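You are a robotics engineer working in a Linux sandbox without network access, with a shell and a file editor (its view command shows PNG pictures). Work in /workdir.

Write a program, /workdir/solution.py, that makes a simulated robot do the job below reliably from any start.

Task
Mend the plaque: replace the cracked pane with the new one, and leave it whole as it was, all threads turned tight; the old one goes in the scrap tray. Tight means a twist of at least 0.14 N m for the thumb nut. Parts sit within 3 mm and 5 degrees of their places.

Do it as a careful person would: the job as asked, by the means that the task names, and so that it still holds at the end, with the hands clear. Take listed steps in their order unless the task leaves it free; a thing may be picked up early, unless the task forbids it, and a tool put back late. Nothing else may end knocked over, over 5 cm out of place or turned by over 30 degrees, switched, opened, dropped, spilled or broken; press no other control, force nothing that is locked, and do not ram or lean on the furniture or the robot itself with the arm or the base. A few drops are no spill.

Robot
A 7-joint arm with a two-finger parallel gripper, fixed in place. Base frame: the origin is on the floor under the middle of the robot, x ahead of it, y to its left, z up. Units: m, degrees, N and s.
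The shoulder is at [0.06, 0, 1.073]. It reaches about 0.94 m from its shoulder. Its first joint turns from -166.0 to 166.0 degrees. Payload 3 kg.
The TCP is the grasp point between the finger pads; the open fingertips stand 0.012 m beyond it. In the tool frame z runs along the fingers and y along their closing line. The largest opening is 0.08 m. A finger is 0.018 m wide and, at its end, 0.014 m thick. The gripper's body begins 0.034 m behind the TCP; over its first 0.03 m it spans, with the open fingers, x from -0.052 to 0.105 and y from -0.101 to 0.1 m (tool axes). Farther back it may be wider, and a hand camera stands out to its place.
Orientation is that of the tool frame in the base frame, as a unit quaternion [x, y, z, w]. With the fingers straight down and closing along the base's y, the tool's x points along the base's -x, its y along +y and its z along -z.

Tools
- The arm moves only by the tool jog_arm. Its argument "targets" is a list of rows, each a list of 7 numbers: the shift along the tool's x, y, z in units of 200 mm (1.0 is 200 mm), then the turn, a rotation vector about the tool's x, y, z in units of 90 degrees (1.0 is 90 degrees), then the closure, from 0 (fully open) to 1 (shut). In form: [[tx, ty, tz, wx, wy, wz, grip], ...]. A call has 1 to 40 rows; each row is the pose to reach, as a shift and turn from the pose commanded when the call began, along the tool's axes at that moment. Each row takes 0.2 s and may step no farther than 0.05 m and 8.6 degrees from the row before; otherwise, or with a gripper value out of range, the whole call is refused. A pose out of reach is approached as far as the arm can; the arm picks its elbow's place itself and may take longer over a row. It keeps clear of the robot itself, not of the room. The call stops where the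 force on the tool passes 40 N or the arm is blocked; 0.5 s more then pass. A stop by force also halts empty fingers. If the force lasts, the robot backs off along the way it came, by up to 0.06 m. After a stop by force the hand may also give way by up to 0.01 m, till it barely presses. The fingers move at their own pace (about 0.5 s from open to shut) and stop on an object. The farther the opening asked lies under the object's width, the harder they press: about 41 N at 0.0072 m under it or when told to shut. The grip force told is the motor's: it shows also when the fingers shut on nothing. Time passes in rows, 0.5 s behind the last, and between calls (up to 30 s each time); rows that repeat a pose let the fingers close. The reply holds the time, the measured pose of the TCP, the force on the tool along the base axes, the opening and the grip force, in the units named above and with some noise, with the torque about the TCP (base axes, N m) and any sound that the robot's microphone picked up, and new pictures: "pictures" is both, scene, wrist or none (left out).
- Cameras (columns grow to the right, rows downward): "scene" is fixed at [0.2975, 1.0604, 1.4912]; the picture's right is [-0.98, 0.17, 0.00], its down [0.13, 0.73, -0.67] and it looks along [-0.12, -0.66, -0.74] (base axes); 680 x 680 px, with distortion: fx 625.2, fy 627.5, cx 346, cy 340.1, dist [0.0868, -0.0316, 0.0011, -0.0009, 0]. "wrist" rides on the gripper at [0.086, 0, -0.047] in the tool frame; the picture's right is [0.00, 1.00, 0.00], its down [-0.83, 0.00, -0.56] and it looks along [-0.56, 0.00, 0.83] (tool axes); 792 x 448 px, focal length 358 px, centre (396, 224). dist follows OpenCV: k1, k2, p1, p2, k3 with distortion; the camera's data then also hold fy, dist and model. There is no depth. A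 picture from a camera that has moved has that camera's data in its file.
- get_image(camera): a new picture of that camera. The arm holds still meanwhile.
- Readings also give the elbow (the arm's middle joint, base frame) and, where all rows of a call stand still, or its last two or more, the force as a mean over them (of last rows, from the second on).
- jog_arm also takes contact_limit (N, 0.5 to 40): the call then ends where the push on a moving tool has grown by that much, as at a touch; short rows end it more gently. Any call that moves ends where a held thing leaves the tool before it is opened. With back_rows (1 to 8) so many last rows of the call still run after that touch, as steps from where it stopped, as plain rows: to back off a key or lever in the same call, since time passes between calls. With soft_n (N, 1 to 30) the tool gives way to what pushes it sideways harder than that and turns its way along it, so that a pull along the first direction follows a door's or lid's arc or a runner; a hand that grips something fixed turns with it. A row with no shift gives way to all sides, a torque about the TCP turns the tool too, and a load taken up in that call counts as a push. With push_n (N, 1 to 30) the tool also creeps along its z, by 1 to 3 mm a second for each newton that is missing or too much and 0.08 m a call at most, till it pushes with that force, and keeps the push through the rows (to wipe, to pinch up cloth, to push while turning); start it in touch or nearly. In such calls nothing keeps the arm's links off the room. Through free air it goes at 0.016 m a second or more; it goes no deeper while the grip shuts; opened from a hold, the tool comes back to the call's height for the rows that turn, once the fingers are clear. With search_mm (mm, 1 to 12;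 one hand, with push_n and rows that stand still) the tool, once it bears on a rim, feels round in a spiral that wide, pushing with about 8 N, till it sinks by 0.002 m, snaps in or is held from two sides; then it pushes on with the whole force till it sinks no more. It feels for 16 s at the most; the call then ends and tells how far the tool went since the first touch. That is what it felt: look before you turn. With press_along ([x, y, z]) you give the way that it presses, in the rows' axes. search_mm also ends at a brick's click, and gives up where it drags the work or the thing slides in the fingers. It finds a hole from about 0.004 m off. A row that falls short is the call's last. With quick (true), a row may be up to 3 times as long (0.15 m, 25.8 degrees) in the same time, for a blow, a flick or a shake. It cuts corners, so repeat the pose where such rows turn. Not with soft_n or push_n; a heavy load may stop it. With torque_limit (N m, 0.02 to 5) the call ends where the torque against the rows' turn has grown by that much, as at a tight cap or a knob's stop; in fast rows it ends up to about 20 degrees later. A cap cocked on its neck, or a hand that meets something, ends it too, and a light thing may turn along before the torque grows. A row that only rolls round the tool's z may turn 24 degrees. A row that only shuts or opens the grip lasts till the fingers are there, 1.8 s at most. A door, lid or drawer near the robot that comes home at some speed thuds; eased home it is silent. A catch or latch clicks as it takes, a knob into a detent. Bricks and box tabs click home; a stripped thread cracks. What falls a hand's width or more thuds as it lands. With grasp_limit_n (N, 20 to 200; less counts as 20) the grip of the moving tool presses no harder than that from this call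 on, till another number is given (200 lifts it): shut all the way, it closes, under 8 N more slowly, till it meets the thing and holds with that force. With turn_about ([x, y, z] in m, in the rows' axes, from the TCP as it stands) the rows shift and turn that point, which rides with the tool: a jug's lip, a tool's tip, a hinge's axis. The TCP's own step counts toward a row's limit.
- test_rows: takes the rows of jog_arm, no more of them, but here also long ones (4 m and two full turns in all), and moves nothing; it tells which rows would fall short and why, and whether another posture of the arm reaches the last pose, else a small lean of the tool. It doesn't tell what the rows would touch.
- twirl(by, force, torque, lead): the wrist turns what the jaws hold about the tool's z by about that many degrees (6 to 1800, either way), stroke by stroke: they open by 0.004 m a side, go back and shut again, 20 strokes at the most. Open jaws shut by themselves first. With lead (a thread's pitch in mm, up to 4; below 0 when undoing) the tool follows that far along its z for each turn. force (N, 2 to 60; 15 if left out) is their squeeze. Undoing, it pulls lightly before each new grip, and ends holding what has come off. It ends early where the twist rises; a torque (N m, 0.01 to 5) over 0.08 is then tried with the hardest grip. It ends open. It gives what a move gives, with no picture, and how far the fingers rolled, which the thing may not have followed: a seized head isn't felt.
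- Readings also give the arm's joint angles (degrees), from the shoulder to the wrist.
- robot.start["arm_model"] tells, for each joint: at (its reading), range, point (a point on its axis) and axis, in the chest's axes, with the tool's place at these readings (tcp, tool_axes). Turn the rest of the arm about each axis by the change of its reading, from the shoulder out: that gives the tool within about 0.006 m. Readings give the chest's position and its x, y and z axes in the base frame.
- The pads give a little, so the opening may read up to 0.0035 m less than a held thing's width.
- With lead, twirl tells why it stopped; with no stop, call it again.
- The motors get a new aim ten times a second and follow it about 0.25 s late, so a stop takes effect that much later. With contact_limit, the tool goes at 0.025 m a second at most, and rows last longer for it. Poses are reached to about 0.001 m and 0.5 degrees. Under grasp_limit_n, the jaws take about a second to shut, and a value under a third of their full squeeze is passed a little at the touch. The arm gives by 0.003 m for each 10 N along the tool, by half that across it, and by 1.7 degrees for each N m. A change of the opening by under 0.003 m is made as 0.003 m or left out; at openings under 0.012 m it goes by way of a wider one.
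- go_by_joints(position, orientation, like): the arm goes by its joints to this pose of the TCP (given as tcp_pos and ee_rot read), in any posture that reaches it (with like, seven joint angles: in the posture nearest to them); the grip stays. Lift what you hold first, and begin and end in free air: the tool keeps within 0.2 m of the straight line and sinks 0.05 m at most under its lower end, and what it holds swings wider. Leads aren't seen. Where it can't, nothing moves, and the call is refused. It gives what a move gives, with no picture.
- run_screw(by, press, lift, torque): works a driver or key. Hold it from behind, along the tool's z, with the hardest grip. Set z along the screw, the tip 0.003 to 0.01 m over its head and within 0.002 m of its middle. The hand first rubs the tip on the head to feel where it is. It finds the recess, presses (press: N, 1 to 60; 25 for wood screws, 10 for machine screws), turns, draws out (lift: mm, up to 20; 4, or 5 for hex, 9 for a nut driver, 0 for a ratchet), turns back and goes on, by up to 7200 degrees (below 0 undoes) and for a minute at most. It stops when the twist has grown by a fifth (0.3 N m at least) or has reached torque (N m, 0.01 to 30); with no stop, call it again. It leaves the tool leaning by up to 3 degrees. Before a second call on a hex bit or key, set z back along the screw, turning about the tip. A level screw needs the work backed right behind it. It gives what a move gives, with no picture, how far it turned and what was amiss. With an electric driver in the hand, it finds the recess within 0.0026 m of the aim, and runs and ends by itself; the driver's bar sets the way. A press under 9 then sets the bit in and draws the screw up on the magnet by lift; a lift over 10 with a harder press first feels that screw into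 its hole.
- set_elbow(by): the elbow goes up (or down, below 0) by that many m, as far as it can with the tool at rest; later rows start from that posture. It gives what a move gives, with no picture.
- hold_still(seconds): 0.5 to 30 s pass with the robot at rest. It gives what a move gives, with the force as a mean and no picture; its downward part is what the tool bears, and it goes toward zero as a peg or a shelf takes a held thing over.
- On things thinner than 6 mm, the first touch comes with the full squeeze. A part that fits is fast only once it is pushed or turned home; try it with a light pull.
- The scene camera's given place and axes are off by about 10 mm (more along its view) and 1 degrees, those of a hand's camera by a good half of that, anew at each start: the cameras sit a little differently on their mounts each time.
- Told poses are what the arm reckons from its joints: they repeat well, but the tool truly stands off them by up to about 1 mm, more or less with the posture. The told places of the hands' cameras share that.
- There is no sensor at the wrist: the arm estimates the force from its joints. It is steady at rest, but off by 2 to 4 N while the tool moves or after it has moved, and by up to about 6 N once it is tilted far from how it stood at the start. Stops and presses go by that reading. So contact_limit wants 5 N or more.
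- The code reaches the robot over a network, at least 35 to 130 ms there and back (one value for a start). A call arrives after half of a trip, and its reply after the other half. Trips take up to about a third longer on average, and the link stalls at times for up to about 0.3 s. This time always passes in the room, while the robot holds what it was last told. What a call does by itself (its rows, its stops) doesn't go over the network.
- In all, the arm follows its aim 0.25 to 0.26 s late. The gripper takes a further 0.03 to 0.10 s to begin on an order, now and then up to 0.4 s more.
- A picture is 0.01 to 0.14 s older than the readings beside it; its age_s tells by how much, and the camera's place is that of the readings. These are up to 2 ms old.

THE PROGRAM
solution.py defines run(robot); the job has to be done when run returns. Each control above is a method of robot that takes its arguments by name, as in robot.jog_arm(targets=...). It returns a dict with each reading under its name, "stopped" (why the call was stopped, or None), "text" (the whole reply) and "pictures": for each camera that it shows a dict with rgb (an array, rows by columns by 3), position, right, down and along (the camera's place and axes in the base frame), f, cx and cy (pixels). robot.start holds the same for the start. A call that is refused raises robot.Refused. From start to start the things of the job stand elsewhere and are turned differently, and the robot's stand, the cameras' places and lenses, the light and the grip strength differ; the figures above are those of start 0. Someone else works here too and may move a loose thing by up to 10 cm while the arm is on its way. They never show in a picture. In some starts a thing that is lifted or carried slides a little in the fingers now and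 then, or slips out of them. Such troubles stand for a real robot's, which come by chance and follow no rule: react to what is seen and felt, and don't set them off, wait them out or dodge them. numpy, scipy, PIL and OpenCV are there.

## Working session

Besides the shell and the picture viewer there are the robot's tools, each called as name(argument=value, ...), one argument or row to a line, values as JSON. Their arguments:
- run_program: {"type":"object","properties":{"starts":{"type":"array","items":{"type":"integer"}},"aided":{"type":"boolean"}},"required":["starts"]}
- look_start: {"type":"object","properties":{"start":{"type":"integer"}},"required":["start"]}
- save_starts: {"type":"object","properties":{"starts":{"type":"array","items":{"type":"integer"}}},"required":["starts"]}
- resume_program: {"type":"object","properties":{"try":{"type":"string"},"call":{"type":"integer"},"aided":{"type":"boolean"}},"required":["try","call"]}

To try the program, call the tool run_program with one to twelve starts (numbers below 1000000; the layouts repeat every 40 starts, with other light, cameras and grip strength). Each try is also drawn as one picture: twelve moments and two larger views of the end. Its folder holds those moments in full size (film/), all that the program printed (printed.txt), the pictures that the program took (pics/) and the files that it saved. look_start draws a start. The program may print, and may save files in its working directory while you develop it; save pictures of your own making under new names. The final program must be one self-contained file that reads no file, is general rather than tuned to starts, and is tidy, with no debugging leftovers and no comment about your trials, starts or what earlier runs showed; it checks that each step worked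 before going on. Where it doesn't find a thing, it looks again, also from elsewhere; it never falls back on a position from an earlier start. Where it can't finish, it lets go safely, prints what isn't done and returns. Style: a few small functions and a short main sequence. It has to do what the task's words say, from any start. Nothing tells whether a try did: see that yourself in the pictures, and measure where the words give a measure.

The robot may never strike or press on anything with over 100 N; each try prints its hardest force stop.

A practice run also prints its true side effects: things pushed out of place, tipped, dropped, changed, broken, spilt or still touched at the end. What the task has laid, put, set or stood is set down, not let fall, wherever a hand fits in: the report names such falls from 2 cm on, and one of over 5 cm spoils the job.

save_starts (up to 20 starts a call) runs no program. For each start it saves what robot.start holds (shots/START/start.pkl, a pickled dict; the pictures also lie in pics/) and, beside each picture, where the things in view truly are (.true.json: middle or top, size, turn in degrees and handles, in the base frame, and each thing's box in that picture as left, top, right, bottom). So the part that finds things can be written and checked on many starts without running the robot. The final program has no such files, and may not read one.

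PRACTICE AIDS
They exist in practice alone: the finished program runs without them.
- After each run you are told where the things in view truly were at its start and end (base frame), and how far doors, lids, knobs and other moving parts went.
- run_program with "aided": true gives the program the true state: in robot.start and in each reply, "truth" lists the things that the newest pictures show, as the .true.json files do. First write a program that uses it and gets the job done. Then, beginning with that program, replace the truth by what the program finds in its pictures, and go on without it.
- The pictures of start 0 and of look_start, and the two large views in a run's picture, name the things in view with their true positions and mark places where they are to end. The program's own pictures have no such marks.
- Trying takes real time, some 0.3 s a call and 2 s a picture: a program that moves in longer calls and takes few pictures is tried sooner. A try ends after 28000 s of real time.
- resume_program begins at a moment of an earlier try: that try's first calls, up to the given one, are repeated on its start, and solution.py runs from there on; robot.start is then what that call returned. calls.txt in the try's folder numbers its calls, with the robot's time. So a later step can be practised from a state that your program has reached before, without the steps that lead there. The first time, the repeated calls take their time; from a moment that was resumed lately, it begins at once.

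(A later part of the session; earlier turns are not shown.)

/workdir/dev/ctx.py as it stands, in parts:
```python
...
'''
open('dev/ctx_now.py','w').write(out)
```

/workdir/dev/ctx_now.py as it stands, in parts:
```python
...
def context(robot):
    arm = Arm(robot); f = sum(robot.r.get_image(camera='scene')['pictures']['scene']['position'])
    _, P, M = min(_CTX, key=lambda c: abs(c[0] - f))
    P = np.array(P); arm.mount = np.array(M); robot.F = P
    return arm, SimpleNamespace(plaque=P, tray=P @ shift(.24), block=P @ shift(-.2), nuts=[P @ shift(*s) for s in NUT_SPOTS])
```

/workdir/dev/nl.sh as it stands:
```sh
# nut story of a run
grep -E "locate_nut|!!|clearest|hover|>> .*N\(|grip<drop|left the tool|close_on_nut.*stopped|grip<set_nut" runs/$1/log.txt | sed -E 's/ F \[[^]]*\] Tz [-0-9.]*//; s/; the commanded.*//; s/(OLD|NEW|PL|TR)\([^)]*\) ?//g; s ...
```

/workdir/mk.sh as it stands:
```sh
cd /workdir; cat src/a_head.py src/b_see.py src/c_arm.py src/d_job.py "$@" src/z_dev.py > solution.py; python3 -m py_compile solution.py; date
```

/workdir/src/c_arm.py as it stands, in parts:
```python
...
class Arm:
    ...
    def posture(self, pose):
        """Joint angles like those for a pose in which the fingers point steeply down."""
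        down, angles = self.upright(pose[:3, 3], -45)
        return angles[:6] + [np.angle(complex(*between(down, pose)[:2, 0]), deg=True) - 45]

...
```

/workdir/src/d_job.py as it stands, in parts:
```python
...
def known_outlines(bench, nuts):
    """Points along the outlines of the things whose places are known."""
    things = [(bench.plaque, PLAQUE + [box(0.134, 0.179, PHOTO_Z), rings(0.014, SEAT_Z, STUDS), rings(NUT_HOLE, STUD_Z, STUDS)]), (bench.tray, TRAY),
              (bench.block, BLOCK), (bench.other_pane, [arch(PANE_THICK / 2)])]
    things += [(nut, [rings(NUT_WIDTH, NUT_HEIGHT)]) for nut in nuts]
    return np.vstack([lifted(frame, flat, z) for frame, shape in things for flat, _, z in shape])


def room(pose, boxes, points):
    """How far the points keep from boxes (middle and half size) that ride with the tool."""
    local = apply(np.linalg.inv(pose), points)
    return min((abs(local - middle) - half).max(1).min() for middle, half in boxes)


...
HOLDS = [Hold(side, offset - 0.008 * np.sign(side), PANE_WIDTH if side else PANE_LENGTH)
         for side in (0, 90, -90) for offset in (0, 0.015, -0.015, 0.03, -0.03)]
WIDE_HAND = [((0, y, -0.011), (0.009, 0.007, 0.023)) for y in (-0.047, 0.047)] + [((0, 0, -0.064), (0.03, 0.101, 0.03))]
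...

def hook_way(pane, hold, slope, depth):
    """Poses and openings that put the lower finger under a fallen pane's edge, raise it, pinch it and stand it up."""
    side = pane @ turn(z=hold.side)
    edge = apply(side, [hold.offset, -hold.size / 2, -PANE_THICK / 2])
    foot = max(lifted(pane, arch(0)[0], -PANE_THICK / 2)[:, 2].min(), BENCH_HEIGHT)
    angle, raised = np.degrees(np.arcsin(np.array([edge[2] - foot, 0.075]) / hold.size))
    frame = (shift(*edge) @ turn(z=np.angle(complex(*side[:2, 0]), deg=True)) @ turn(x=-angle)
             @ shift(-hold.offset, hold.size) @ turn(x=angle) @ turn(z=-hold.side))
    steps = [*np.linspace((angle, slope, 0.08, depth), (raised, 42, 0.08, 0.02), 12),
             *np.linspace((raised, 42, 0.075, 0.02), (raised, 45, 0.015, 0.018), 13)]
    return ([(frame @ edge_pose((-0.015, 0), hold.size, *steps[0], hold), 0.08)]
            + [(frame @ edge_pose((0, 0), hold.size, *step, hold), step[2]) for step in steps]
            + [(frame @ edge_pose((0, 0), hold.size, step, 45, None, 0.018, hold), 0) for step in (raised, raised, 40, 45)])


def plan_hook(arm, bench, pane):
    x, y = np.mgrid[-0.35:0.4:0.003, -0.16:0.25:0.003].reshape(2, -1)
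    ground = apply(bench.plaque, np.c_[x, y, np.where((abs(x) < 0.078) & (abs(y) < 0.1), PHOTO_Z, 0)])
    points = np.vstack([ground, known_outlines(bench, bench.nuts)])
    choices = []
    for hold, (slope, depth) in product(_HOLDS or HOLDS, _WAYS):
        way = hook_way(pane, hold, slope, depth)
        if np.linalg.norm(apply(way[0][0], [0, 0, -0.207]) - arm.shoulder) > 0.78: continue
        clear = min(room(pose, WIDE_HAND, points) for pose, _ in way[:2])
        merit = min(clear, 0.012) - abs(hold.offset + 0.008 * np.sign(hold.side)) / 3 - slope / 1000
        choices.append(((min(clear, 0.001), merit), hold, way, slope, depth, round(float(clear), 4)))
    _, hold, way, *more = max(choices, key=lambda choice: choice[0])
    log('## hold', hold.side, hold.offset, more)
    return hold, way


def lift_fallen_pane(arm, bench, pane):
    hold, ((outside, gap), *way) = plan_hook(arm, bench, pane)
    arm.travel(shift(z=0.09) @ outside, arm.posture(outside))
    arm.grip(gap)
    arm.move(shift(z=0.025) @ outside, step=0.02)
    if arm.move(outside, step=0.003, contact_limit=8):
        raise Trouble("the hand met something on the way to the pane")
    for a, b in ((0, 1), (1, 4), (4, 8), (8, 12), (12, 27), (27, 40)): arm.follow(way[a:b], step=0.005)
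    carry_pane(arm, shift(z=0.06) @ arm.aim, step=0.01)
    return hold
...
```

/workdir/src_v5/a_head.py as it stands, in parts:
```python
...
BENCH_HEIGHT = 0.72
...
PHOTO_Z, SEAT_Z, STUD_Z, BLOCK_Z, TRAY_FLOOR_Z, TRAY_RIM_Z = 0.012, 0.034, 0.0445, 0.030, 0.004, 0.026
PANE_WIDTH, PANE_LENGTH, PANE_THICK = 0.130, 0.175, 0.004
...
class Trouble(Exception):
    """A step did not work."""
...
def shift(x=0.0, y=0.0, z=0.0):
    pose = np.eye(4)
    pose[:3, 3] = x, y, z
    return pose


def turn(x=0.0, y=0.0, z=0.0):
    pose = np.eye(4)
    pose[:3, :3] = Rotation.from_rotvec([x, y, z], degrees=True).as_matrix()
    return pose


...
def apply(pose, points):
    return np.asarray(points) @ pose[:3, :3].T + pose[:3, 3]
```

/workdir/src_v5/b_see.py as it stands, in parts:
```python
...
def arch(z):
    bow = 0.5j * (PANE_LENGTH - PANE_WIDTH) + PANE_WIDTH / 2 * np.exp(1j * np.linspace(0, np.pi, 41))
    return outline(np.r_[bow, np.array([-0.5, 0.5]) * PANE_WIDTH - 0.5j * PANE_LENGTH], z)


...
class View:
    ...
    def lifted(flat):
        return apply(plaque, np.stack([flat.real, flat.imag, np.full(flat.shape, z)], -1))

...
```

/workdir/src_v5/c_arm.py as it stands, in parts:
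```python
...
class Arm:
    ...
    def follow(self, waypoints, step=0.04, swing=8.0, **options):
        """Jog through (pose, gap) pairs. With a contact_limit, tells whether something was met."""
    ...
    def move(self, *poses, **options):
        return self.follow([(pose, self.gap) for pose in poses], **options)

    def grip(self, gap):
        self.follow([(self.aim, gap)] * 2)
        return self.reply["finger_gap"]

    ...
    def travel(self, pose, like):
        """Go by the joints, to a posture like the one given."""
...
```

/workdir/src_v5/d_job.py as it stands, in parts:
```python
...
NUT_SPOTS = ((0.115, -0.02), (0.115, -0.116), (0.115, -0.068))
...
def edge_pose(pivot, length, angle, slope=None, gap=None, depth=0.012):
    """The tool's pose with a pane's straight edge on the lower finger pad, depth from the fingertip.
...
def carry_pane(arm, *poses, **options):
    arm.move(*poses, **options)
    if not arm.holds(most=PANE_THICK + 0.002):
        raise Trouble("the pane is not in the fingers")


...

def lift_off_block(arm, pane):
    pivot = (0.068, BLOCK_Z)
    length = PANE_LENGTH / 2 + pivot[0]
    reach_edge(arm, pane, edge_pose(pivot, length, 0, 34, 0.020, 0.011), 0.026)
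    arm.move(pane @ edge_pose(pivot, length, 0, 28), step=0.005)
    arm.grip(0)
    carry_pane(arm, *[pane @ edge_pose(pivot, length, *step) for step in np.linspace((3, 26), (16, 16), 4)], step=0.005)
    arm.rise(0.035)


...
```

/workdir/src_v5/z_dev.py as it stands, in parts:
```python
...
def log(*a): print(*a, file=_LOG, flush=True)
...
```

run_program(
  starts=[2018,3025,3026,3027,3028,3029,3030,3031,3032,3033,3034,3035],
)

```text
start 2018: the program ran to its end; ended at 910 s after 274 calls; force stops 0; side effects: none; picture: runs/046_start2018/film.png
truly, at the start (base frame, m): new pane middle [0.191, 0.742, 0.752], turned -45.0 degrees; thumb nut middle [0.249, 0.585, 0.765], turned -45.0 degrees; thumb nut middle [0.317, 0.518, 0.765], turned -45.0 degrees; thumb nut middle [0.381, 0.65, 0.765], turned -45.0 degrees; cracked pane middle [0.332, 0.601, 0.756], turned -45.0 degrees; scrap top [0.502, 0.431, 0.724], turned -45.0 degrees; arched plaque middle [0.332, 0.601, 0.742], turned -45.0 degrees; scrap tray middle [0.502, 0.431, 0.733], turned -45.0 degrees
truly, at the end (base frame, m): new pane middle [0.332, 0.6, 0.756], turned -45.0 degrees; thumb nut middle [0.249, 0.585, 0.765], turned -34.0 degrees; thumb nut middle [0.317, 0.518, 0.765], turned -8.0 degrees; thumb nut middle [0.381, 0.65, 0.765], turned -15.0 degrees; cracked pane middle [0.518, 0.446, 0.726], turned -45.0 degrees; scrap top [0.505, 0.435, 0.724], turned -45.0 degrees; arched plaque middle [0.332, 0.601, 0.742], turned -45.0 degrees; scrap tray middle [0.505, 0.435, 0.733], turned -45.0 degrees; large picture frame middle [0.64, 0.711, 0.727], turned 138.0 degrees; grey frame glass middle [0.64, 0.711, 0.727], turned 138.0 degrees; spotted backing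 board middle [0.64, 0.711, 0.724], turned 138.0 degrees; silver pickup picture middle [0.418, 0.947, 0.72], its own corners [[0.258, 0.94, 0.72], [0.383, 0.79, 0.72], [0.578, 0.954, 0.72], [0.453, 1.103, 0.72]], 100% lying open; purple brochure page middle [0.441, 0.952, 0.72], its own corners [[0.401, 0.781, 0.72], [0.615, 0.977, 0.72], [0.48, 1.124, 0.72], [0.266, 0.928, 0.721]], 100% lying open; black pickup picture middle [0.452, 0.957, 0.721], its own corners [[0.421, 0.777, 0.72], [0.631, 0.987, 0.72], [0.483, 1.136, 0.72], [0.273, 0.926, 0.721]], 100% lying open
The plaque is mended.

start 3025: the program ran to its end; ended at 928 s after 286 calls; force stops 0; side effects: none; picture: runs/046_start3025/film.png
truly, at the start (base frame, m): new pane middle [0.226, 0.778, 0.752], turned -45.0 degrees; thumb nut middle [0.284, 0.621, 0.765], turned -45.0 degrees; thumb nut middle [0.352, 0.553, 0.765], turned -45.0 degrees; thumb nut middle [0.416, 0.685, 0.765], turned -45.0 degrees; cracked pane middle [0.368, 0.636, 0.756], turned -45.0 degrees; scrap top [0.537, 0.467, 0.724], turned -45.0 degrees; scrap tray middle [0.537, 0.467, 0.733], turned -45.0 degrees; brass hanger middle [0.705, 0.231, 0.735], turned -45.0 degrees; wall bumper middle [0.722, 0.282, 0.735], turned -45.0 degrees; arched plaque middle [0.368, 0.636, 0.742], turned -45.0 degrees
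truly, at the end (base frame, m): new pane middle [0.367, 0.636, 0.756], turned -46.0 degrees; thumb nut middle [0.284, 0.621, 0.765], turned -35.0 degrees; thumb nut middle [0.352, 0.553, 0.765], turned -13.0 degrees; thumb nut middle [0.417, 0.685, 0.765], turned -17.0 degrees; cracked pane middle [0.554, 0.482, 0.726], turned -45.0 degrees; scrap top [0.541, 0.471, 0.724], turned -45.0 degrees; arched plaque middle [0.368, 0.636, 0.742], turned -45.0 degrees; scrap tray middle [0.541, 0.471, 0.733], turned -45.0 degrees; large picture frame middle [0.675, 0.746, 0.727], turned 138.0 degrees; grey frame glass middle [0.675, 0.746, 0.727], turned 138.0 degrees; spotted backing board middle [0.675, 0.746, 0.724], turned 138.0 degrees; silver pickup picture middle [0.453, 0.982, 0.72], its own corners [[0.293, 0.975, 0.72], [0.418, 0.826, 0.72], [0.614, 0.989, 0.72], [0.488, 1.139, 0.72]], 100% lying open; purple brochure page middle [0.476, 0.988, 0.72], its own corners [[0.437, 0.816, 0.72], [0.65, 1.012, 0.72], [0.515, 1.16, 0.72], [0.301, 0.964, 0.721]], 100% lying open; black pickup picture middle [0.487, 0.992, 0.721], its own corners [[0.456, 0.813, 0.72], [0.666, 1.023, 0.72], [0.518, 1.171, 0.72], [0.308, 0.961, 0.721]], 100% lying open
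The plaque is mended.

start 3026: the program ran to its end; ended at 969 s after 314 calls; force stops 0; side effects: none; picture: runs/046_start3026/film.png
truly, at the start (base frame, m): new pane middle [0.332, 0.742, 0.752], turned -45.0 degrees; thumb nut middle [0.39, 0.585, 0.765], turned -45.0 degrees; thumb nut middle [0.458, 0.518, 0.765], turned -45.0 degrees; thumb nut middle [0.523, 0.65, 0.765], turned -45.0 degrees; cracked pane middle [0.474, 0.601, 0.756], turned -45.0 degrees; scrap top [0.643, 0.431, 0.724], turned -45.0 degrees
truly, at the end (base frame, m): new pane middle [0.474, 0.6, 0.756], turned -45.0 degrees; thumb nut middle [0.391, 0.585, 0.765], turned -46.0 degrees; thumb nut middle [0.458, 0.517, 0.765], turned 18.0 degrees; thumb nut middle [0.523, 0.65, 0.765], turned -20.0 degrees; cracked pane middle [0.659, 0.447, 0.726], turned -45.0 degrees; scrap top [0.647, 0.435, 0.724], turned -45.0 degrees; arched plaque middle [0.474, 0.601, 0.742], turned -45.0 degrees; scrap tray middle [0.647, 0.435, 0.733], turned -45.0 degrees; large picture frame middle [0.781, 0.711, 0.727], turned 138.0 degrees; grey frame glass middle [0.781, 0.711, 0.727], turned 138.0 degrees; spotted backing board middle [0.781, 0.711, 0.724], turned 138.0 degrees; silver pickup picture middle [0.559, 0.947, 0.72], its own corners [[0.399, 0.94, 0.72], [0.524, 0.79, 0.72], [0.72, 0.954, 0.72], [0.594, 1.103, 0.72]], 100% lying open; purple brochure page middle [0.582, 0.952, 0.72], its own corners [[0.543, 0.781, 0.72], [0.756, 0.977, 0.72], [0.621, 1.124, 0.72], [0.407, 0.928, 0.721]], 100% lying open; black pickup picture middle [0.593, 0.957, 0.721], its own corners [[0.562, 0.777, 0.72], [0.773, 0.987, 0.72], [0.624, 1.136, 0.72], [0.414, 0.926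, 0.721]], 100% lying open
fit_nut: a nut is no longer where it was seen
The plaque is mended.

start 3027: the program ran to its end; ended at 893 s after 274 calls; force stops 0; side effects: none; picture: runs/046_start3027/film.png
truly, at the start (base frame, m): new pane middle [0.191, 0.742, 0.752], turned -45.0 degrees; thumb nut middle [0.249, 0.585, 0.765], turned -45.0 degrees; thumb nut middle [0.317, 0.518, 0.765], turned -45.0 degrees; thumb nut middle [0.381, 0.65, 0.765], turned -45.0 degrees; cracked pane middle [0.332, 0.601, 0.756], turned -45.0 degrees; scrap top [0.502, 0.431, 0.724], turned -45.0 degrees; scrap tray middle [0.502, 0.431, 0.733], turned -45.0 degrees; wall bumper middle [0.687, 0.247, 0.735], turned -45.0 degrees; brass hanger middle [0.67, 0.196, 0.735], turned -45.0 degrees; arched plaque middle [0.332, 0.601, 0.742], turned -45.0 degrees; wall bumper middle [0.721, 0.281, 0.735], turned -45.0 degrees
truly, at the end (base frame, m): new pane middle [0.333, 0.602, 0.756], turned -44.0 degrees; thumb nut middle [0.249, 0.585, 0.765], turned -39.0 degrees; thumb nut middle [0.317, 0.518, 0.765], turned -11.0 degrees; thumb nut middle [0.38, 0.651, 0.765], turned -13.0 degrees; cracked pane middle [0.519, 0.445, 0.726], turned -45.0 degrees; scrap top [0.505, 0.435, 0.724], turned -45.0 degrees; arched plaque middle [0.332, 0.602, 0.742], turned -44.0 degrees; scrap tray middle [0.505, 0.435, 0.733], turned -45.0 degrees; large picture frame middle [0.64, 0.711, 0.727], turned 138.0 degrees; grey frame glass middle [0.64, 0.711, 0.727], turned 138.0 degrees; spotted backing board middle [0.64, 0.711, 0.724], turned 138.0 degrees; silver pickup picture middle [0.418, 0.947, 0.72], its own corners [[0.258, 0.94, 0.72], [0.383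, 0.79, 0.72], [0.578, 0.954, 0.72], [0.453, 1.103, 0.72]], 100% lying open; purple brochure page middle [0.441, 0.952, 0.72], its own corners [[0.401, 0.781, 0.72], [0.615, 0.977, 0.72], [0.48, 1.124, 0.72], [0.266, 0.928, 0.721]], 100% lying open; black pickup picture middle [0.452, 0.957, 0.721], its own corners [[0.421, 0.777, 0.72], [0.631, 0.987, 0.72], [0.483, 1.136, 0.72], [0.273, 0.926, 0.721]], 100% lying open
The plaque is mended.

start 3028: the program ran to its end; ended at 924 s after 286 calls; force stops 0; side effects: none; picture: runs/046_start3028/film.png
truly, at the start (base frame, m): new pane middle [0.261, 0.742, 0.752], turned -45.0 degrees; thumb nut middle [0.319, 0.586, 0.765], turned -45.0 degrees; thumb nut middle [0.387, 0.518, 0.765], turned -45.0 degrees; thumb nut middle [0.452, 0.65, 0.765], turned -45.0 degrees; cracked pane middle [0.403, 0.601, 0.756], turned -45.0 degrees; scrap top [0.573, 0.432, 0.724], turned -45.0 degrees; arched plaque middle [0.403, 0.601, 0.742], turned -45.0 degrees; scrap tray middle [0.573, 0.432, 0.733], turned -45.0 degrees
truly, at the end (base frame, m): new pane middle [0.403, 0.6, 0.756], turned -44.0 degrees; thumb nut middle [0.32, 0.585, 0.765], turned -37.0 degrees; thumb nut middle [0.388, 0.518, 0.765], turned -10.0 degrees; thumb nut middle [0.451, 0.651, 0.765], turned 166.0 degrees; cracked pane middle [0.59, 0.448, 0.726], turned -45.0 degrees; scrap top [0.577, 0.436, 0.724], turned -45.0 degrees; arched plaque middle [0.403, 0.601, 0.742], turned -44.0 degrees; scrap tray middle [0.577, 0.436, 0.733], turned -45.0 degrees; large picture frame middle [0.71, 0.711, 0.727], turned 138.0 degrees; grey frame glass middle [0.71, 0.711, 0.727], turned 138.0 degrees; spotted backing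 board middle [0.71, 0.711, 0.724], turned 138.0 degrees; silver pickup picture middle [0.488, 0.947, 0.72], its own corners [[0.328, 0.94, 0.72], [0.453, 0.79, 0.72], [0.649, 0.954, 0.72], [0.523, 1.104, 0.72]], 100% lying open; purple brochure page middle [0.511, 0.953, 0.72], its own corners [[0.472, 0.781, 0.72], [0.685, 0.977, 0.72], [0.55, 1.124, 0.72], [0.336, 0.928, 0.721]], 100% lying open; black pickup picture middle [0.522, 0.957, 0.721], its own corners [[0.491, 0.778, 0.72], [0.701, 0.988, 0.72], [0.553, 1.136, 0.72], [0.343, 0.926, 0.721]], 100% lying open
The plaque is mended.

start 3029: the program ran to its end; ended at 937 s after 274 calls; force stops 0; side effects: none; picture: runs/046_start3029/film.png
truly, at the start (base frame, m): new pane middle [0.191, 0.672, 0.752], turned -45.0 degrees; thumb nut middle [0.249, 0.515, 0.765], turned -45.0 degrees; thumb nut middle [0.317, 0.447, 0.765], turned -45.0 degrees; thumb nut middle [0.381, 0.579, 0.765], turned -45.0 degrees; cracked pane middle [0.332, 0.53, 0.756], turned -45.0 degrees; scrap top [0.502, 0.361, 0.724], turned -45.0 degrees
truly, at the end (base frame, m): new pane middle [0.332, 0.53, 0.756], turned -44.0 degrees; thumb nut middle [0.249, 0.514, 0.765], turned -45.0 degrees; thumb nut middle [0.317, 0.447, 0.765], turned -11.0 degrees; thumb nut middle [0.38, 0.579, 0.765], turned -15.0 degrees; cracked pane middle [0.518, 0.377, 0.726], turned -45.0 degrees; scrap top [0.506, 0.365, 0.724], turned -45.0 degrees; arched plaque middle [0.332, 0.53, 0.742], turned -45.0 degrees; scrap tray middle [0.506, 0.365, 0.733], turned -45.0 degrees; large picture frame middle [0.64, 0.64, 0.727], turned 138.0 degrees; grey frame glass middle [0.64, 0.64, 0.727], turned 138.0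 degrees; spotted backing board middle [0.64, 0.64, 0.724], turned 138.0 degrees; silver pickup picture middle [0.418, 0.876, 0.72], its own corners [[0.257, 0.869, 0.72], [0.383, 0.72, 0.72], [0.578, 0.884, 0.72], [0.452, 1.033, 0.72]], 100% lying open; purple brochure page middle [0.44, 0.882, 0.72], its own corners [[0.401, 0.71, 0.72], [0.615, 0.906, 0.72], [0.479, 1.054, 0.72], [0.266, 0.858, 0.721]], 100% lying open; black pickup picture middle [0.451, 0.886, 0.721], its own corners [[0.421, 0.707, 0.72], [0.631, 0.917, 0.72], [0.482, 1.065, 0.72], [0.272, 0.855, 0.721]], 100% lying open
The plaque is mended.

start 3030: the program ran to its end; ended at 635 s after 273 calls; force stops 0; side effects: rg nut on the floor; picture: runs/046_start3030/film.png
truly, at the start (base frame, m): new pane middle [0.155, 0.778, 0.752], turned -45.0 degrees; thumb nut middle [0.214, 0.621, 0.765], turned -45.0 degrees; thumb nut middle [0.281, 0.553, 0.765], turned -45.0 degrees; thumb nut middle [0.346, 0.685, 0.765], turned -45.0 degrees; cracked pane middle [0.297, 0.636, 0.756], turned -45.0 degrees; scrap top [0.467, 0.467, 0.724], turned -45.0 degrees; arched plaque middle [0.297, 0.636, 0.742], turned -45.0 degrees
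truly, at the end (base frame, m): new pane middle [0.155, 0.778, 0.752], turned -45.0 degrees; thumb nut middle [0.213, 0.62, 0.765], turned -45.0 degrees; thumb nut middle [0.364, 0.541, 0.727], turned 74.0 degrees; cracked pane middle [0.297, 0.636, 0.756], turned -45.0 degrees; scrap top [0.467, 0.467, 0.724], turned -45.0 degrees; arched plaque middle [0.297, 0.636, 0.742], turned -45.0 degrees; scrap tray middle [0.467, 0.467, 0.733], turned -45.0 degrees; silver pickup picture middle [0.383, 0.982, 0.72], its own corners [[0.222, 0.975, 0.72], [0.348, 0.826, 0.72], [0.543, 0.989, 0.72], [0.418, 1.139, 0.72]], 100% lying open; purple brochure page middle [0.405, 0.988, 0.72], its own corners [[0.366, 0.816, 0.72], [0.58, 1.012, 0.72], [0.445, 1.16, 0.72], [0.231, 0.964, 0.721]], 100% lying open; black pickup picture middle [0.416, 0.992, 0.721], its own corners [[0.386, 0.813, 0.72], [0.596, 1.023, 0.72], [0.447, 1.171, 0.72], [0.237, 0.961, 0.721]], 100% lying open
remove_nut: stopped in row 16: the held thing left the tool; the commanded pose is now the measured one
remove_nut: the thumb nut was not found
remove_nut: the thumb nut was not found
remove_nut: the thumb nut was not found
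remove_nut: the thumb nut was not found
Not done: take off nut 2, take off nut 3, scrap the cracked pane, fit the new pane, do up nut 3, do up nut 2, do up nut 1

start 3031: the program ran to its end; ended at 899 s after 274 calls; force stops 0; side effects: none; picture: runs/046_start3031/film.png
truly, at the start (base frame, m): new pane middle [0.332, 0.672, 0.752], turned -45.0 degrees; thumb nut middle [0.39, 0.515, 0.765], turned -45.0 degrees; thumb nut middle [0.458, 0.447, 0.765], turned -45.0 degrees; thumb nut middle [0.523, 0.579, 0.765], turned -45.0 degrees; cracked pane middle [0.474, 0.53, 0.756], turned -45.0 degrees; scrap top [0.643, 0.361, 0.724], turned -45.0 degrees
truly, at the end (base frame, m): new pane middle [0.474, 0.531, 0.756], turned -45.0 degrees; thumb nut middle [0.39, 0.514, 0.765], turned 17.0 degrees; thumb nut middle [0.459, 0.446, 0.765], turned -1.0 degrees; thumb nut middle [0.522, 0.579, 0.765], turned -19.0 degrees; cracked pane middle [0.658, 0.376, 0.726], turned -45.0 degrees; scrap top [0.646, 0.364, 0.724], turned -45.0 degrees; arched plaque middle [0.474, 0.53, 0.742], turned -45.0 degrees; scrap tray middle [0.646, 0.364, 0.733], turned -45.0 degrees; large picture frame middle [0.781, 0.64, 0.727], turned 138.0 degrees; grey frame glass middle [0.781, 0.64, 0.727], turned 138.0 degrees; spotted backing board middle [0.781, 0.64, 0.724], turned 138.0 degrees; silver pickup picture middle [0.559, 0.876, 0.72], its own corners [[0.399, 0.869, 0.72], [0.524, 0.719, 0.72], [0.72, 0.883, 0.72], [0.594, 1.033, 0.72]], 100% lying open; purple brochure page middle [0.582, 0.882, 0.72], its own corners [[0.543, 0.71, 0.72], [0.756, 0.906, 0.72], [0.621, 1.053, 0.72], [0.407, 0.858, 0.721]], 100% lying open; black pickup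 picture middle [0.593, 0.886, 0.721], its own corners [[0.562, 0.707, 0.72], [0.773, 0.917, 0.72], [0.624, 1.065, 0.72], [0.414, 0.855, 0.721]], 100% lying open
The plaque is mended.

start 3032: the program ran to its end; ended at 945 s after 286 calls; force stops 0; side effects: none; picture: runs/046_start3032/film.png
truly, at the start (base frame, m): new pane middle [0.261, 0.672, 0.752], turned -45.0 degrees; thumb nut middle [0.319, 0.515, 0.765], turned -45.0 degrees; thumb nut middle [0.387, 0.447, 0.765], turned -45.0 degrees; thumb nut middle [0.452, 0.579, 0.765], turned -45.0 degrees; cracked pane middle [0.403, 0.53, 0.756], turned -45.0 degrees; scrap top [0.573, 0.361, 0.724], turned -45.0 degrees; arched plaque middle [0.403, 0.53, 0.742], turned -45.0 degrees; scrap tray middle [0.573, 0.361, 0.733], turned -45.0 degrees
truly, at the end (base frame, m): new pane middle [0.402, 0.531, 0.756], turned -44.0 degrees; thumb nut middle [0.319, 0.515, 0.765], turned -39.0 degrees; thumb nut middle [0.388, 0.447, 0.765], turned -16.0 degrees; thumb nut middle [0.451, 0.58, 0.765], turned -12.0 degrees; cracked pane middle [0.589, 0.376, 0.726], turned -45.0 degrees; scrap top [0.576, 0.365, 0.724], turned -45.0 degrees; arched plaque middle [0.403, 0.531, 0.742], turned -45.0 degrees; scrap tray middle [0.576, 0.365, 0.733], turned -45.0 degrees; large picture frame middle [0.71, 0.64, 0.727], turned 138.0 degrees; grey frame glass middle [0.71, 0.64, 0.727], turned 138.0 degrees; spotted backing board middle [0.71, 0.64, 0.724], turned 138.0 degrees; silver pickup picture middle [0.488, 0.876, 0.72], its own corners [[0.328, 0.869, 0.72], [0.453, 0.72, 0.72], [0.649, 0.884, 0.72], [0.523, 1.033, 0.72]], 100% lying open; purple brochure page middle [0.511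, 0.882, 0.72], its own corners [[0.472, 0.71, 0.72], [0.685, 0.906, 0.72], [0.55, 1.054, 0.72], [0.336, 0.858, 0.721]], 100% lying open; black pickup picture middle [0.522, 0.886, 0.721], its own corners [[0.492, 0.707, 0.72], [0.701, 0.917, 0.72], [0.553, 1.065, 0.72], [0.343, 0.855, 0.721]], 100% lying open
The plaque is mended.

start 3033: the program ran to its end; ended at 920 s after 287 calls; force stops 0; side effects: none; picture: runs/046_start3033/film.png
truly, at the start (base frame, m): new pane middle [0.297, 0.778, 0.752], turned -45.0 degrees; thumb nut middle [0.355, 0.621, 0.765], turned -45.0 degrees; thumb nut middle [0.423, 0.553, 0.765], turned -45.0 degrees; thumb nut middle [0.487, 0.685, 0.765], turned -45.0 degrees; cracked pane middle [0.438, 0.636, 0.756], turned -45.0 degrees; scrap top [0.608, 0.467, 0.724], turned -45.0 degrees
truly, at the end (base frame, m): new pane middle [0.438, 0.636, 0.756], turned -44.0 degrees; thumb nut middle [0.355, 0.62, 0.765], turned -39.0 degrees; thumb nut middle [0.423, 0.553, 0.765], turned -17.0 degrees; thumb nut middle [0.487, 0.685, 0.765], turned -45.0 degrees; cracked pane middle [0.627, 0.479, 0.726], turned -45.0 degrees; scrap top [0.612, 0.471, 0.724], turned -45.0 degrees; arched plaque middle [0.438, 0.636, 0.742], turned -45.0 degrees; scrap tray middle [0.612, 0.471, 0.733], turned -45.0 degrees; large picture frame middle [0.746, 0.746, 0.727], turned 138.0 degrees; grey frame glass middle [0.746, 0.746, 0.727], turned 138.0 degrees; spotted backing board middle [0.746, 0.746, 0.724], turned 138.0 degrees; silver pickup picture middle [0.524, 0.982, 0.72], its own corners [[0.364, 0.975, 0.72], [0.489, 0.826, 0.72], [0.684, 0.989, 0.72], [0.559, 1.139, 0.72]], 100% lying open;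 purple brochure page middle [0.547, 0.988, 0.72], its own corners [[0.507, 0.816, 0.72], [0.721, 1.012, 0.72], [0.586, 1.16, 0.72], [0.372, 0.964, 0.721]], 100% lying open; black pickup picture middle [0.558, 0.992, 0.721], its own corners [[0.527, 0.813, 0.72], [0.737, 1.023, 0.72], [0.589, 1.171, 0.72], [0.379, 0.961, 0.721]], 100% lying open
The plaque is mended.

start 3034: the program ran to its end; ended at 909 s after 274 calls; force stops 0; side effects: none; picture: runs/046_start3034/film.png
truly, at the start (base frame, m): new pane middle [0.226, 0.778, 0.752], turned -45.0 degrees; thumb nut middle [0.284, 0.621, 0.765], turned -45.0 degrees; thumb nut middle [0.352, 0.553, 0.765], turned -45.0 degrees; thumb nut middle [0.416, 0.685, 0.765], turned -45.0 degrees; cracked pane middle [0.367, 0.636, 0.756], turned -45.0 degrees; scrap top [0.537, 0.467, 0.724], turned -45.0 degrees
truly, at the end (base frame, m): new pane middle [0.367, 0.638, 0.756], turned -44.0 degrees; thumb nut middle [0.284, 0.621, 0.765], turned -36.0 degrees; thumb nut middle [0.353, 0.553, 0.765], turned -11.0 degrees; thumb nut middle [0.416, 0.687, 0.765], turned -14.0 degrees; cracked pane middle [0.552, 0.482, 0.726], turned -45.0 degrees; arched plaque middle [0.367, 0.637, 0.742], turned -44.0 degrees; scrap tray middle [0.54, 0.47, 0.733], turned -45.0 degrees; large picture frame middle [0.675, 0.746, 0.727], turned 138.0 degrees; grey frame glass middle [0.675, 0.746, 0.727], turned 138.0 degrees; spotted backing board middle [0.675, 0.746, 0.724], turned 138.0 degrees; silver pickup picture middle [0.453, 0.982, 0.72], its own corners [[0.293, 0.975, 0.72], [0.418, 0.826, 0.72], [0.613, 0.99, 0.72], [0.488, 1.139, 0.72]], 100% lying open; purple brochure page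 middle [0.475, 0.988, 0.72], its own corners [[0.436, 0.816, 0.72], [0.65, 1.012, 0.72], [0.515, 1.16, 0.72], [0.301, 0.964, 0.721]], 100% lying open; black pickup picture middle [0.487, 0.992, 0.721], its own corners [[0.456, 0.813, 0.72], [0.666, 1.023, 0.72], [0.517, 1.172, 0.72], [0.308, 0.961, 0.721]], 100% lying open
The plaque is mended.

start 3035: the program ran to its end; ended at 917 s after 274 calls; force stops 0; side effects: none; picture: runs/046_start3035/film.png
truly, at the start (base frame, m): new pane middle [0.332, 0.742, 0.752], turned -45.0 degrees; thumb nut middle [0.39, 0.586, 0.765], turned -45.0 degrees; thumb nut middle [0.458, 0.518, 0.765], turned -45.0 degrees; thumb nut middle [0.522, 0.65, 0.765], turned -45.0 degrees; cracked pane middle [0.473, 0.601, 0.756], turned -45.0 degrees; scrap top [0.643, 0.432, 0.724], turned -45.0 degrees; brass hanger middle [0.811, 0.196, 0.735], turned -45.0 degrees; wall bumper middle [0.828, 0.247, 0.735], turned -45.0 degrees
truly, at the end (base frame, m): new pane middle [0.475, 0.601, 0.756], turned -45.0 degrees; thumb nut middle [0.391, 0.585, 0.765], turned -41.0 degrees; thumb nut middle [0.459, 0.518, 0.765], turned -22.0 degrees; thumb nut middle [0.523, 0.65, 0.765], turned -21.0 degrees; cracked pane middle [0.661, 0.447, 0.726], turned -45.0 degrees; scrap top [0.647, 0.436, 0.724], turned -45.0 degrees; arched plaque middle [0.474, 0.601, 0.742], turned -45.0 degrees; scrap tray middle [0.647, 0.436, 0.733], turned -45.0 degrees; large picture frame middle [0.781, 0.711, 0.727], turned 138.0 degrees; grey frame glass middle [0.781, 0.711, 0.727], turned 138.0 degrees; spotted backing board middle [0.781, 0.711, 0.724], turned 138.0 degrees; silver pickup picture middle [0.559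, 0.947, 0.72], its own corners [[0.399, 0.94, 0.72], [0.524, 0.79, 0.72], [0.719, 0.954, 0.72], [0.594, 1.104, 0.72]], 100% lying open; purple brochure page middle [0.582, 0.953, 0.72], its own corners [[0.542, 0.781, 0.72], [0.756, 0.977, 0.72], [0.621, 1.124, 0.72], [0.407, 0.928, 0.721]], 100% lying open; black pickup picture middle [0.593, 0.957, 0.721], its own corners [[0.562, 0.778, 0.72], [0.772, 0.988, 0.72], [0.624, 1.136, 0.72], [0.414, 0.926, 0.721]], 100% lying open
The plaque is mended.
```

```bash
cd /workdir && grep -v "PIC\|travel<look" runs/046_start3030/log.txt | sed 's/ Tz [-0-9.]*//; s/  */ /g' | sed -n 8,62p | cut -c1-220; sed -n 60,72p runs/046_start3030/calls.txt
```

```text
27 grip<unscrew_nut<remove_nut jog_ t54 [345.7 685.7 822.1] F [1. 0. 0.] g 36.4 0 q 70 52 -4 76 4 52 43 
28 close_on_nut<unscrew_nut<remove_nut jog_ t58 [345.4 685.5 772.6] F [0. 0. 0.] g 36.4 0 q 70 58 -4 74 4 48 43 
29 grip<close_on_nut<unscrew_nut<remove_nut jog_ t60 [345.4 685.4 772.6] F [0. 0. 0.] g 21.3 26 q 70 58 -4 74 4 48 43 
30 spin_nut<unscrew_nut<remove_nut jog_ t69 [345.4 685.6 773.8] F [ 1. 0. -0.] g 28.3 0 q 62 58 7 73 -8 49 4 
31 spin_nut<unscrew_nut<remove_nut jog_ t79 [346.1 685.4 774.8] F [ 1. 1. -2.] g 28.3 0 q 57 59 15 73 -16 50 -37 
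32 spin_nut<unscrew_nut<remove_nut jog_ t90 [346. 685.7 775.4] F [ 0. 0. -1.] g 28.3 0 q 52 61 22 73 -25 52 -78 
33 spin_nut<unscrew_nut<remove_nut jog_ t100 [345.2 685.8 776.8] F [2. 1. 1.] g 28.3 0 q 47 62 30 72 -33 54 -120 
34 spin_nut<unscrew_nut<remove_nut jog_ t110 [345. 685.5 777.9] F [ 0. 1. -0.] g 21.3 22 q 47 62 30 72 -33 54 -120 
35 spin_nut<unscrew_nut<remove_nut jog_ t117 [345.4 685.7 778.1] F [ 0. 1. -1.] g 28.3 0 q 68 57 -1 74 2 49 44 
36 unscrew_nut<remove_nut twir t140 [346.1 685.5 783.8] F [-1. 0. 0.] g 21.3 19 q 41 66 40 72 -44 58 -186 fingers rolled: -430.0|strokes: 3|stopped: it has come off its thread and is still held
37 carry_nut<park_nut<remove_nut jog_ t144 [363.2 540.7 747. ] F [0. 1. 1.] g 21.3 23 q 42 45 18 108 -24 32 -59 
38 touch<park_nut<remove_nut jog_ t148 [363.1 540.8 735.3] F [1. 0. 2.] g 21.3 23 q 43 46 17 107 -24 31 -59 stopped in row 16: the force on the tool changed by as much as was asked; the commanded pose now lies on the row
39 touch<park_nut<remove_nut jog_ t150 [363.2 540.9 735.3] F [0. 0. 2.] g 21.3 23 q 43 46 17 107 -24 31 -59 stopped in row 4: the force on the tool changed by as much as was asked; the commanded pose now lies on the row'
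40 grip<park_nut<remove_nut jog_ t151 [363.2 540.9 735.3] F [1. 0. 1.] g 36.4 0 q 43 46 17 107 -24 31 -59 
41 rise<park_nut<remove_nut jog_ t153 [363. 540. 834.7] F [ 0. 1. -1.] g 36.4 0 q 39 34 23 111 -20 39 -61 
## locate_nut [281.8 553. 765.5] axis [0. 0. 1.] 0.79
50 travel<unscrew_nut<remove_nut go_b t168 [280.5 552.4 822.2] F [1. 1. 1.] g 36.4 0 q 73 30 -5 117 4 33 42 
51 grip<unscrew_nut<remove_nut jog_ t169 [280.5 552.5 822.4] F [1. 1. 1.] g 36.4 0 q 73 30 -5 117 4 33 42 
52 close_on_nut<unscrew_nut<remove_nut jog_ t173 [280.5 552. 772.5] F [1. 0. 1.] g 36.4 0 q 72 36 -4 116 5 28 42 
53 grip<close_on_nut<unscrew_nut<remove_nut jog_ t174 [280.4 552.2 772.6] F [ 1. -0. 2.] g 21.3 26 q 72 36 -4 116 5 28 42 
54 spin_nut<unscrew_nut<remove_nut jog_ t184 [280.2 552.9 773.6] F [0. 0. 0.] g 28.3 0 q 62 36 6 116 -7 29 5 
55 spin_nut<unscrew_nut<remove_nut jog_ t194 [280.1 552.5 774.4] F [ 1. -1. -1.] g 28.3 0 q 53 37 14 115 -17 30 -33 
56 spin_nut<unscrew_nut<remove_nut jog_ t204 [281. 553. 776.] F [ 0. 0. -1.] g 28.3 0 q 45 39 22 115 -26 32 -72 
57 spin_nut<unscrew_nut<remove_nut jog_ t214 [280.1 552.3 777.1] F [0. 1. 1.] g 28.3 0 q 37 41 30 114 -36 34 -111 
58 spin_nut<unscrew_nut<remove_nut jog_ t224 [279.8 552.6 778.3] F [-1. -1. 4.] g 21.3 22 q 36 42 31 114 -37 35 -111 
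59 spin_nut<unscrew_nut<remove_nut jog_ t232 [280.2 552.2 777.8] F [ 0. -0. 0.] g 28.3 0 q 70 36 -2 116 2 29 44 
60 unscrew_nut<remove_nut twir t242 [280.5 552.7 783.9] F [ 1. 0. -1.] g 21.3 19 q 22 49 47 112 -54 44 -192 fingers rolled: -270.0|strokes: 2|stopped: it has come off its thread and is still held
61 carry_nut<park_nut<remove_nut jog_ t246 [290.7 495.1 797.1] F [ 2. -0. 1.] g 15.4 0 q 30 33 32 125 -35 30 -91 stopped in row 16: the held thing left the tool; the commanded pose is now the measured one
!! remove_nut: stopped in row 16: the held thing left the tool; the commanded pose is now the measured one
62 let_go hold t247 [290.8 495. 797.1] F [2. 0. 1.] g 15.4 0 q 30 33 32 125 -35 30 -91 heard: thud, thud, thud
63 grip<let_go jog_ t248 [290.8 495. 797.1] F [2. 0. 1.] g 36.4 0 q 30 33 32 125 -35 30 -91 
64 let_go jog_ t250 [291. 495.2 822.5] F [ 1. -0. 0.] g 36.4 0 q 28 30 35 126 -32 32 -93 
65 rise<let_go jog_ t251 [290.8 494.8 880.2] F [ 1. 1. -1.] g 36.4 0 q 23 22 42 128 -24 38 -98 
## locate_nut [285.1 549.7 727.5] axis [-0. -0. -1.] 0.20
## locate_nut [318.6 548.5 727.5] axis [-0. -0. -1.] 0.21
## locate_nut [281.7 553.5 727.5] axis [-0. -0. -1.] 0.26
## locate_nut [344.1 448.5 735. ] axis [-0.82 -0.57 0. ] 0.22
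## locate_nut [446.8 346.5 731.5] axis [-0. -0. -1.] 0.23
## locate_nut [266.2 660. 727.5] axis [0. 0. 1.] 0.24
!! remove_nut: the thumb nut was not found
114 let_go hold t346 [177.5 665.3 849.9] F [ 1. 0. -1.] g 36.4 0 q 77 38 4 98 -3 44 -178 
115 grip<let_go jog_ t346 [177.4 665.3 849.9] F [ 1. 0. -1.] g 36.4 0 q 77 38 4 98 -3 44 -178 
116 let_go jog_ t348 [177.9 664.5 874.7] F [-0. 0. -0.] g 36.4 0 q 76 35 4 98 -3 47 -178 
117 rise<let_go jog_ t349 [177.7 664.7 879.9] F [ 0. -1. -0.] g 36.4 0 q 76 35 4 98 -3 47 -178 
## locate_nut [285.1 550.6 727.5] axis [-0. -0. -1.] 0.21
## locate_nut [318.6 548.5 727.5] axis [-0. -0. -1.] 0.20
## locate_nut [281.7 553.5 727.5] axis [-0. -0. -1.] 0.26
## locate_nut [344.6 448.5 735. ] axis [-0.82 -0.57 0. ] 0.23
## locate_nut [445.9 346.3 731.5] axis [-0. -0. -1.] 0.20
## locate_nut [254.6 585.3 727.5] axis [0. 0. 1.] 0.25
!! remove_nut: the thumb nut was not found
166 let_go hold t440 [177.4 664.3 849.9] F [1. 1. 0.] g 36.4 0 q 77 38 4 98 -3 44 -178 
167 grip<let_go jog_ t441 [177.3 664.3 849.9] F [1. 0. 0.] g 36.4 0 q 77 38 4 98 -3 44 -178 
168 let_go jog_ t443 [177.7 664.2 875.1] F [ 1. -0. -1.] g 36.4 0 q 76 35 4 98 -3 47 -178 
169 rise<let_go jog_ t444 [177.5 664.2 880. ] F [1. 0. 0.] g 36.4 0 q 76 35 4 98 -3 47 -178 
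60 242.2 s twirl
61 245.9 s jog_arm
62 246.9 s hold_still
63 248.1 s jog_arm
64 249.7 s jog_arm
65 251.1 s jog_arm
66 253.8 s go_by_joints
67 253.9 s get_image
68 256.7 s go_by_joints
69 256.8 s get_image
70 259.7 s go_by_joints
71 259.8 s get_image
72 262.7 s go_by_joints
```

View /workdir/runs/046_start3030/film.png

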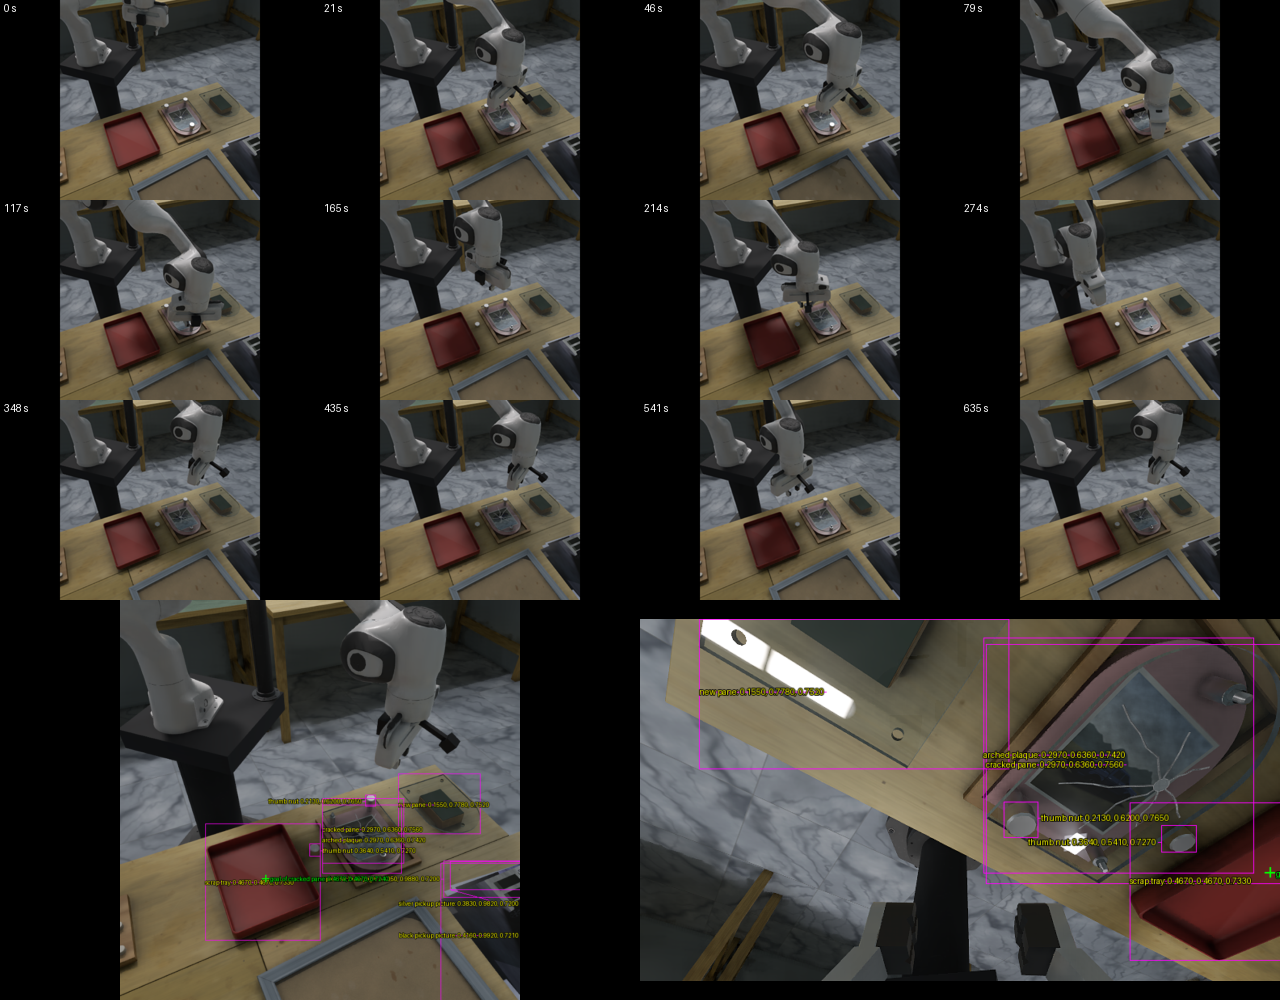

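```bash
cd /workdir && sed -i 's/^NUT_SPOTS = .*/NUT_SPOTS = ((0.115, 0.028), (0.115, -0.068), (0.115, -0.02))/' src/d_job.py src_v5/d_job.py && python3 - <<'E'
s=open('src/d_job.py').read()
a=s.index('def hook_way'); b=s.index('def lift_off_block')
new='''def hook_way(pane, hold, slope, depth):
    """The poses in which the lower finger comes before a fallen pane's edge, goes under it, and stands the pane up."""
    side = pane @ turn(z=hold.side)
    edge = apply(side, [hold.offset, -hold.size / 2, -PANE_THICK / 2])
    foot = max(lifted(pane, arch(0)[0], -PANE_THICK / 2)[:, 2].min(), BENCH_HEIGHT)
    angle = np.degrees(np.arcsin((edge[2] - foot) / hold.size))
    raised = angle + np.degrees(0.04 / hold.size)
    frame = (shift(*edge) @ turn(z=np.angle(complex(*side[:2, 0]), deg=True)) @ turn(x=-angle)
             @ shift(-hold.offset, hold.size) @ turn(x=angle) @ turn(z=-hold.side))
    steps = [(-0.015, angle, slope, 0.08), (0, angle, slope, 0.08), (0, raised, slope, None), (0, 45, 45, None)]
    return [frame @ edge_pose((back, 0), hold.size, *step, depth, hold) for back, *step in steps]


def plan_hook(arm, bench, pane):
    x, y = np.mgrid[-0.35:0.4:0.003, -0.16:0.25:0.003].reshape(2, -1)
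    ground = apply(bench.plaque, np.c_[x, y, np.where((abs(x) < 0.078) & (abs(y) < 0.1), PHOTO_Z, 0)])
    points = np.vstack([ground, known_outlines(bench, bench.nuts)])
    choices = []
    for hold, (slope, depth) in product(_HOLDS or HOLDS, _WAYS):
        way = hook_way(pane, hold, slope, depth)
        if np.linalg.norm(apply(way[0], [0, 0, -0.207]) - arm.shoulder) > 0.78: continue
        clear = min(room(pose, WIDE_HAND, points) for pose in way[:2])
        merit = min(clear, 0.012) - abs(hold.offset + 0.008 * np.sign(hold.side)) / 3 - slope / 1000
        choices.append(((min(clear, 0.001), merit), hold, way, slope, depth, round(float(clear), 4)))
    _, hold, way, *more = max(choices, key=lambda choice: choice[0])
    log('## hold', hold.side, hold.offset, more)
    return hold, way


def lift_fallen_pane(arm, bench, pane):
    hold, (outside, under, pinch, upright) = plan_hook(arm, bench, pane)
    arm.travel(shift(z=0.09) @ outside, arm.posture(outside))
    arm.grip(0.08)
    arm.move(shift(z=0.025) @ outside, step=0.02)
    if arm.move(outside, step=0.003, contact_limit=8):
        raise Trouble("the hand met something on the way to the pane")
    arm.follow([(under, gap) for gap in np.linspace(0.08, 0, 7)], step=0.005)
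    arm.grip(0)
    carry_pane(arm, upright, step=0.01)
    carry_pane(arm, shift(z=0.06) @ upright, step=0.01)
    return hold


'''
s=s[:a]+new+s[b:]
open('src/d_job.py','w').write(s)
s=open('dev/ctx_now.py').read()
s=s.replace("for s in NUT_SPOTS]","for s in ((0.115, -0.02), (0.115, -0.116), (0.115, -0.068))]")
open('dev/ctx_now.py','w').write(s)
E
./mk.sh dev/ctx_now.py dev/drops.py dev/e12.py dev/e15.py
```

```text
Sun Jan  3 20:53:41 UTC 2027
```

resume_program(
  try="035_start2023",
  call=110,
  aided=true,
)

```text
start 2023: the program ran to its end; ended at 451 s after 34 calls; force stops 0; side effects: none; picture: runs/047_start2023/film.png
truly, at the start (base frame, m): new pane middle [0.262, 0.672, 0.752], turned -45.0 degrees; thumb nut middle [0.32, 0.515, 0.765], turned -45.0 degrees; thumb nut middle [0.387, 0.447, 0.765], turned -45.0 degrees; thumb nut middle [0.452, 0.579, 0.765], turned -45.0 degrees; cracked pane middle [0.403, 0.53, 0.756], turned -45.0 degrees; scrap top [0.573, 0.361, 0.724], turned -45.0 degrees; scrap tray middle [0.573, 0.361, 0.733], turned -45.0 degrees; arched plaque middle [0.403, 0.53, 0.742], turned -45.0 degrees
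truly, at the end (base frame, m): new pane middle [0.261, 0.672, 0.752], turned -45.0 degrees; thumb nut middle [0.436, 0.401, 0.727], turned -103.0 degrees; thumb nut middle [0.402, 0.366, 0.727], turned -95.0 degrees; thumb nut middle [0.471, 0.435, 0.727], turned -99.0 degrees; cracked pane middle [0.557, 0.378, 0.726], turned -46.0 degrees; scrap top [0.568, 0.365, 0.724], turned -46.0 degrees; scrap tray middle [0.568, 0.365, 0.733], turned -46.0 degrees; arched plaque middle [0.403, 0.531, 0.742], turned -45.0 degrees; wall bumper middle [0.757, 0.176, 0.735], turned -45.0 degrees; wall bumper middle [0.791, 0.21, 0.735], turned -45.0 degrees; brass hanger middle [0.74, 0.125, 0.735], turned -45.0 degrees; wall bumper middle [0.791, 0.142, 0.735], turned -45.0 degrees; wall bumper middle [0.825, 0.176, 0.735], turned -45.0 degrees; large picture frame middle [0.711, 0.64, 0.727], turned 138.0 degrees; grey frame glass middle [0.711, 0.64, 0.727], turned 138.0 degrees; spotted backing board middle [0.711, 0.64, 0.724], turned 138.0 degrees
truly, parts that move: left steel tab turns from 0 (shut) to 100 (open) degrees: 100 at the start, 100 to 100 on the way, 100 at the end
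```

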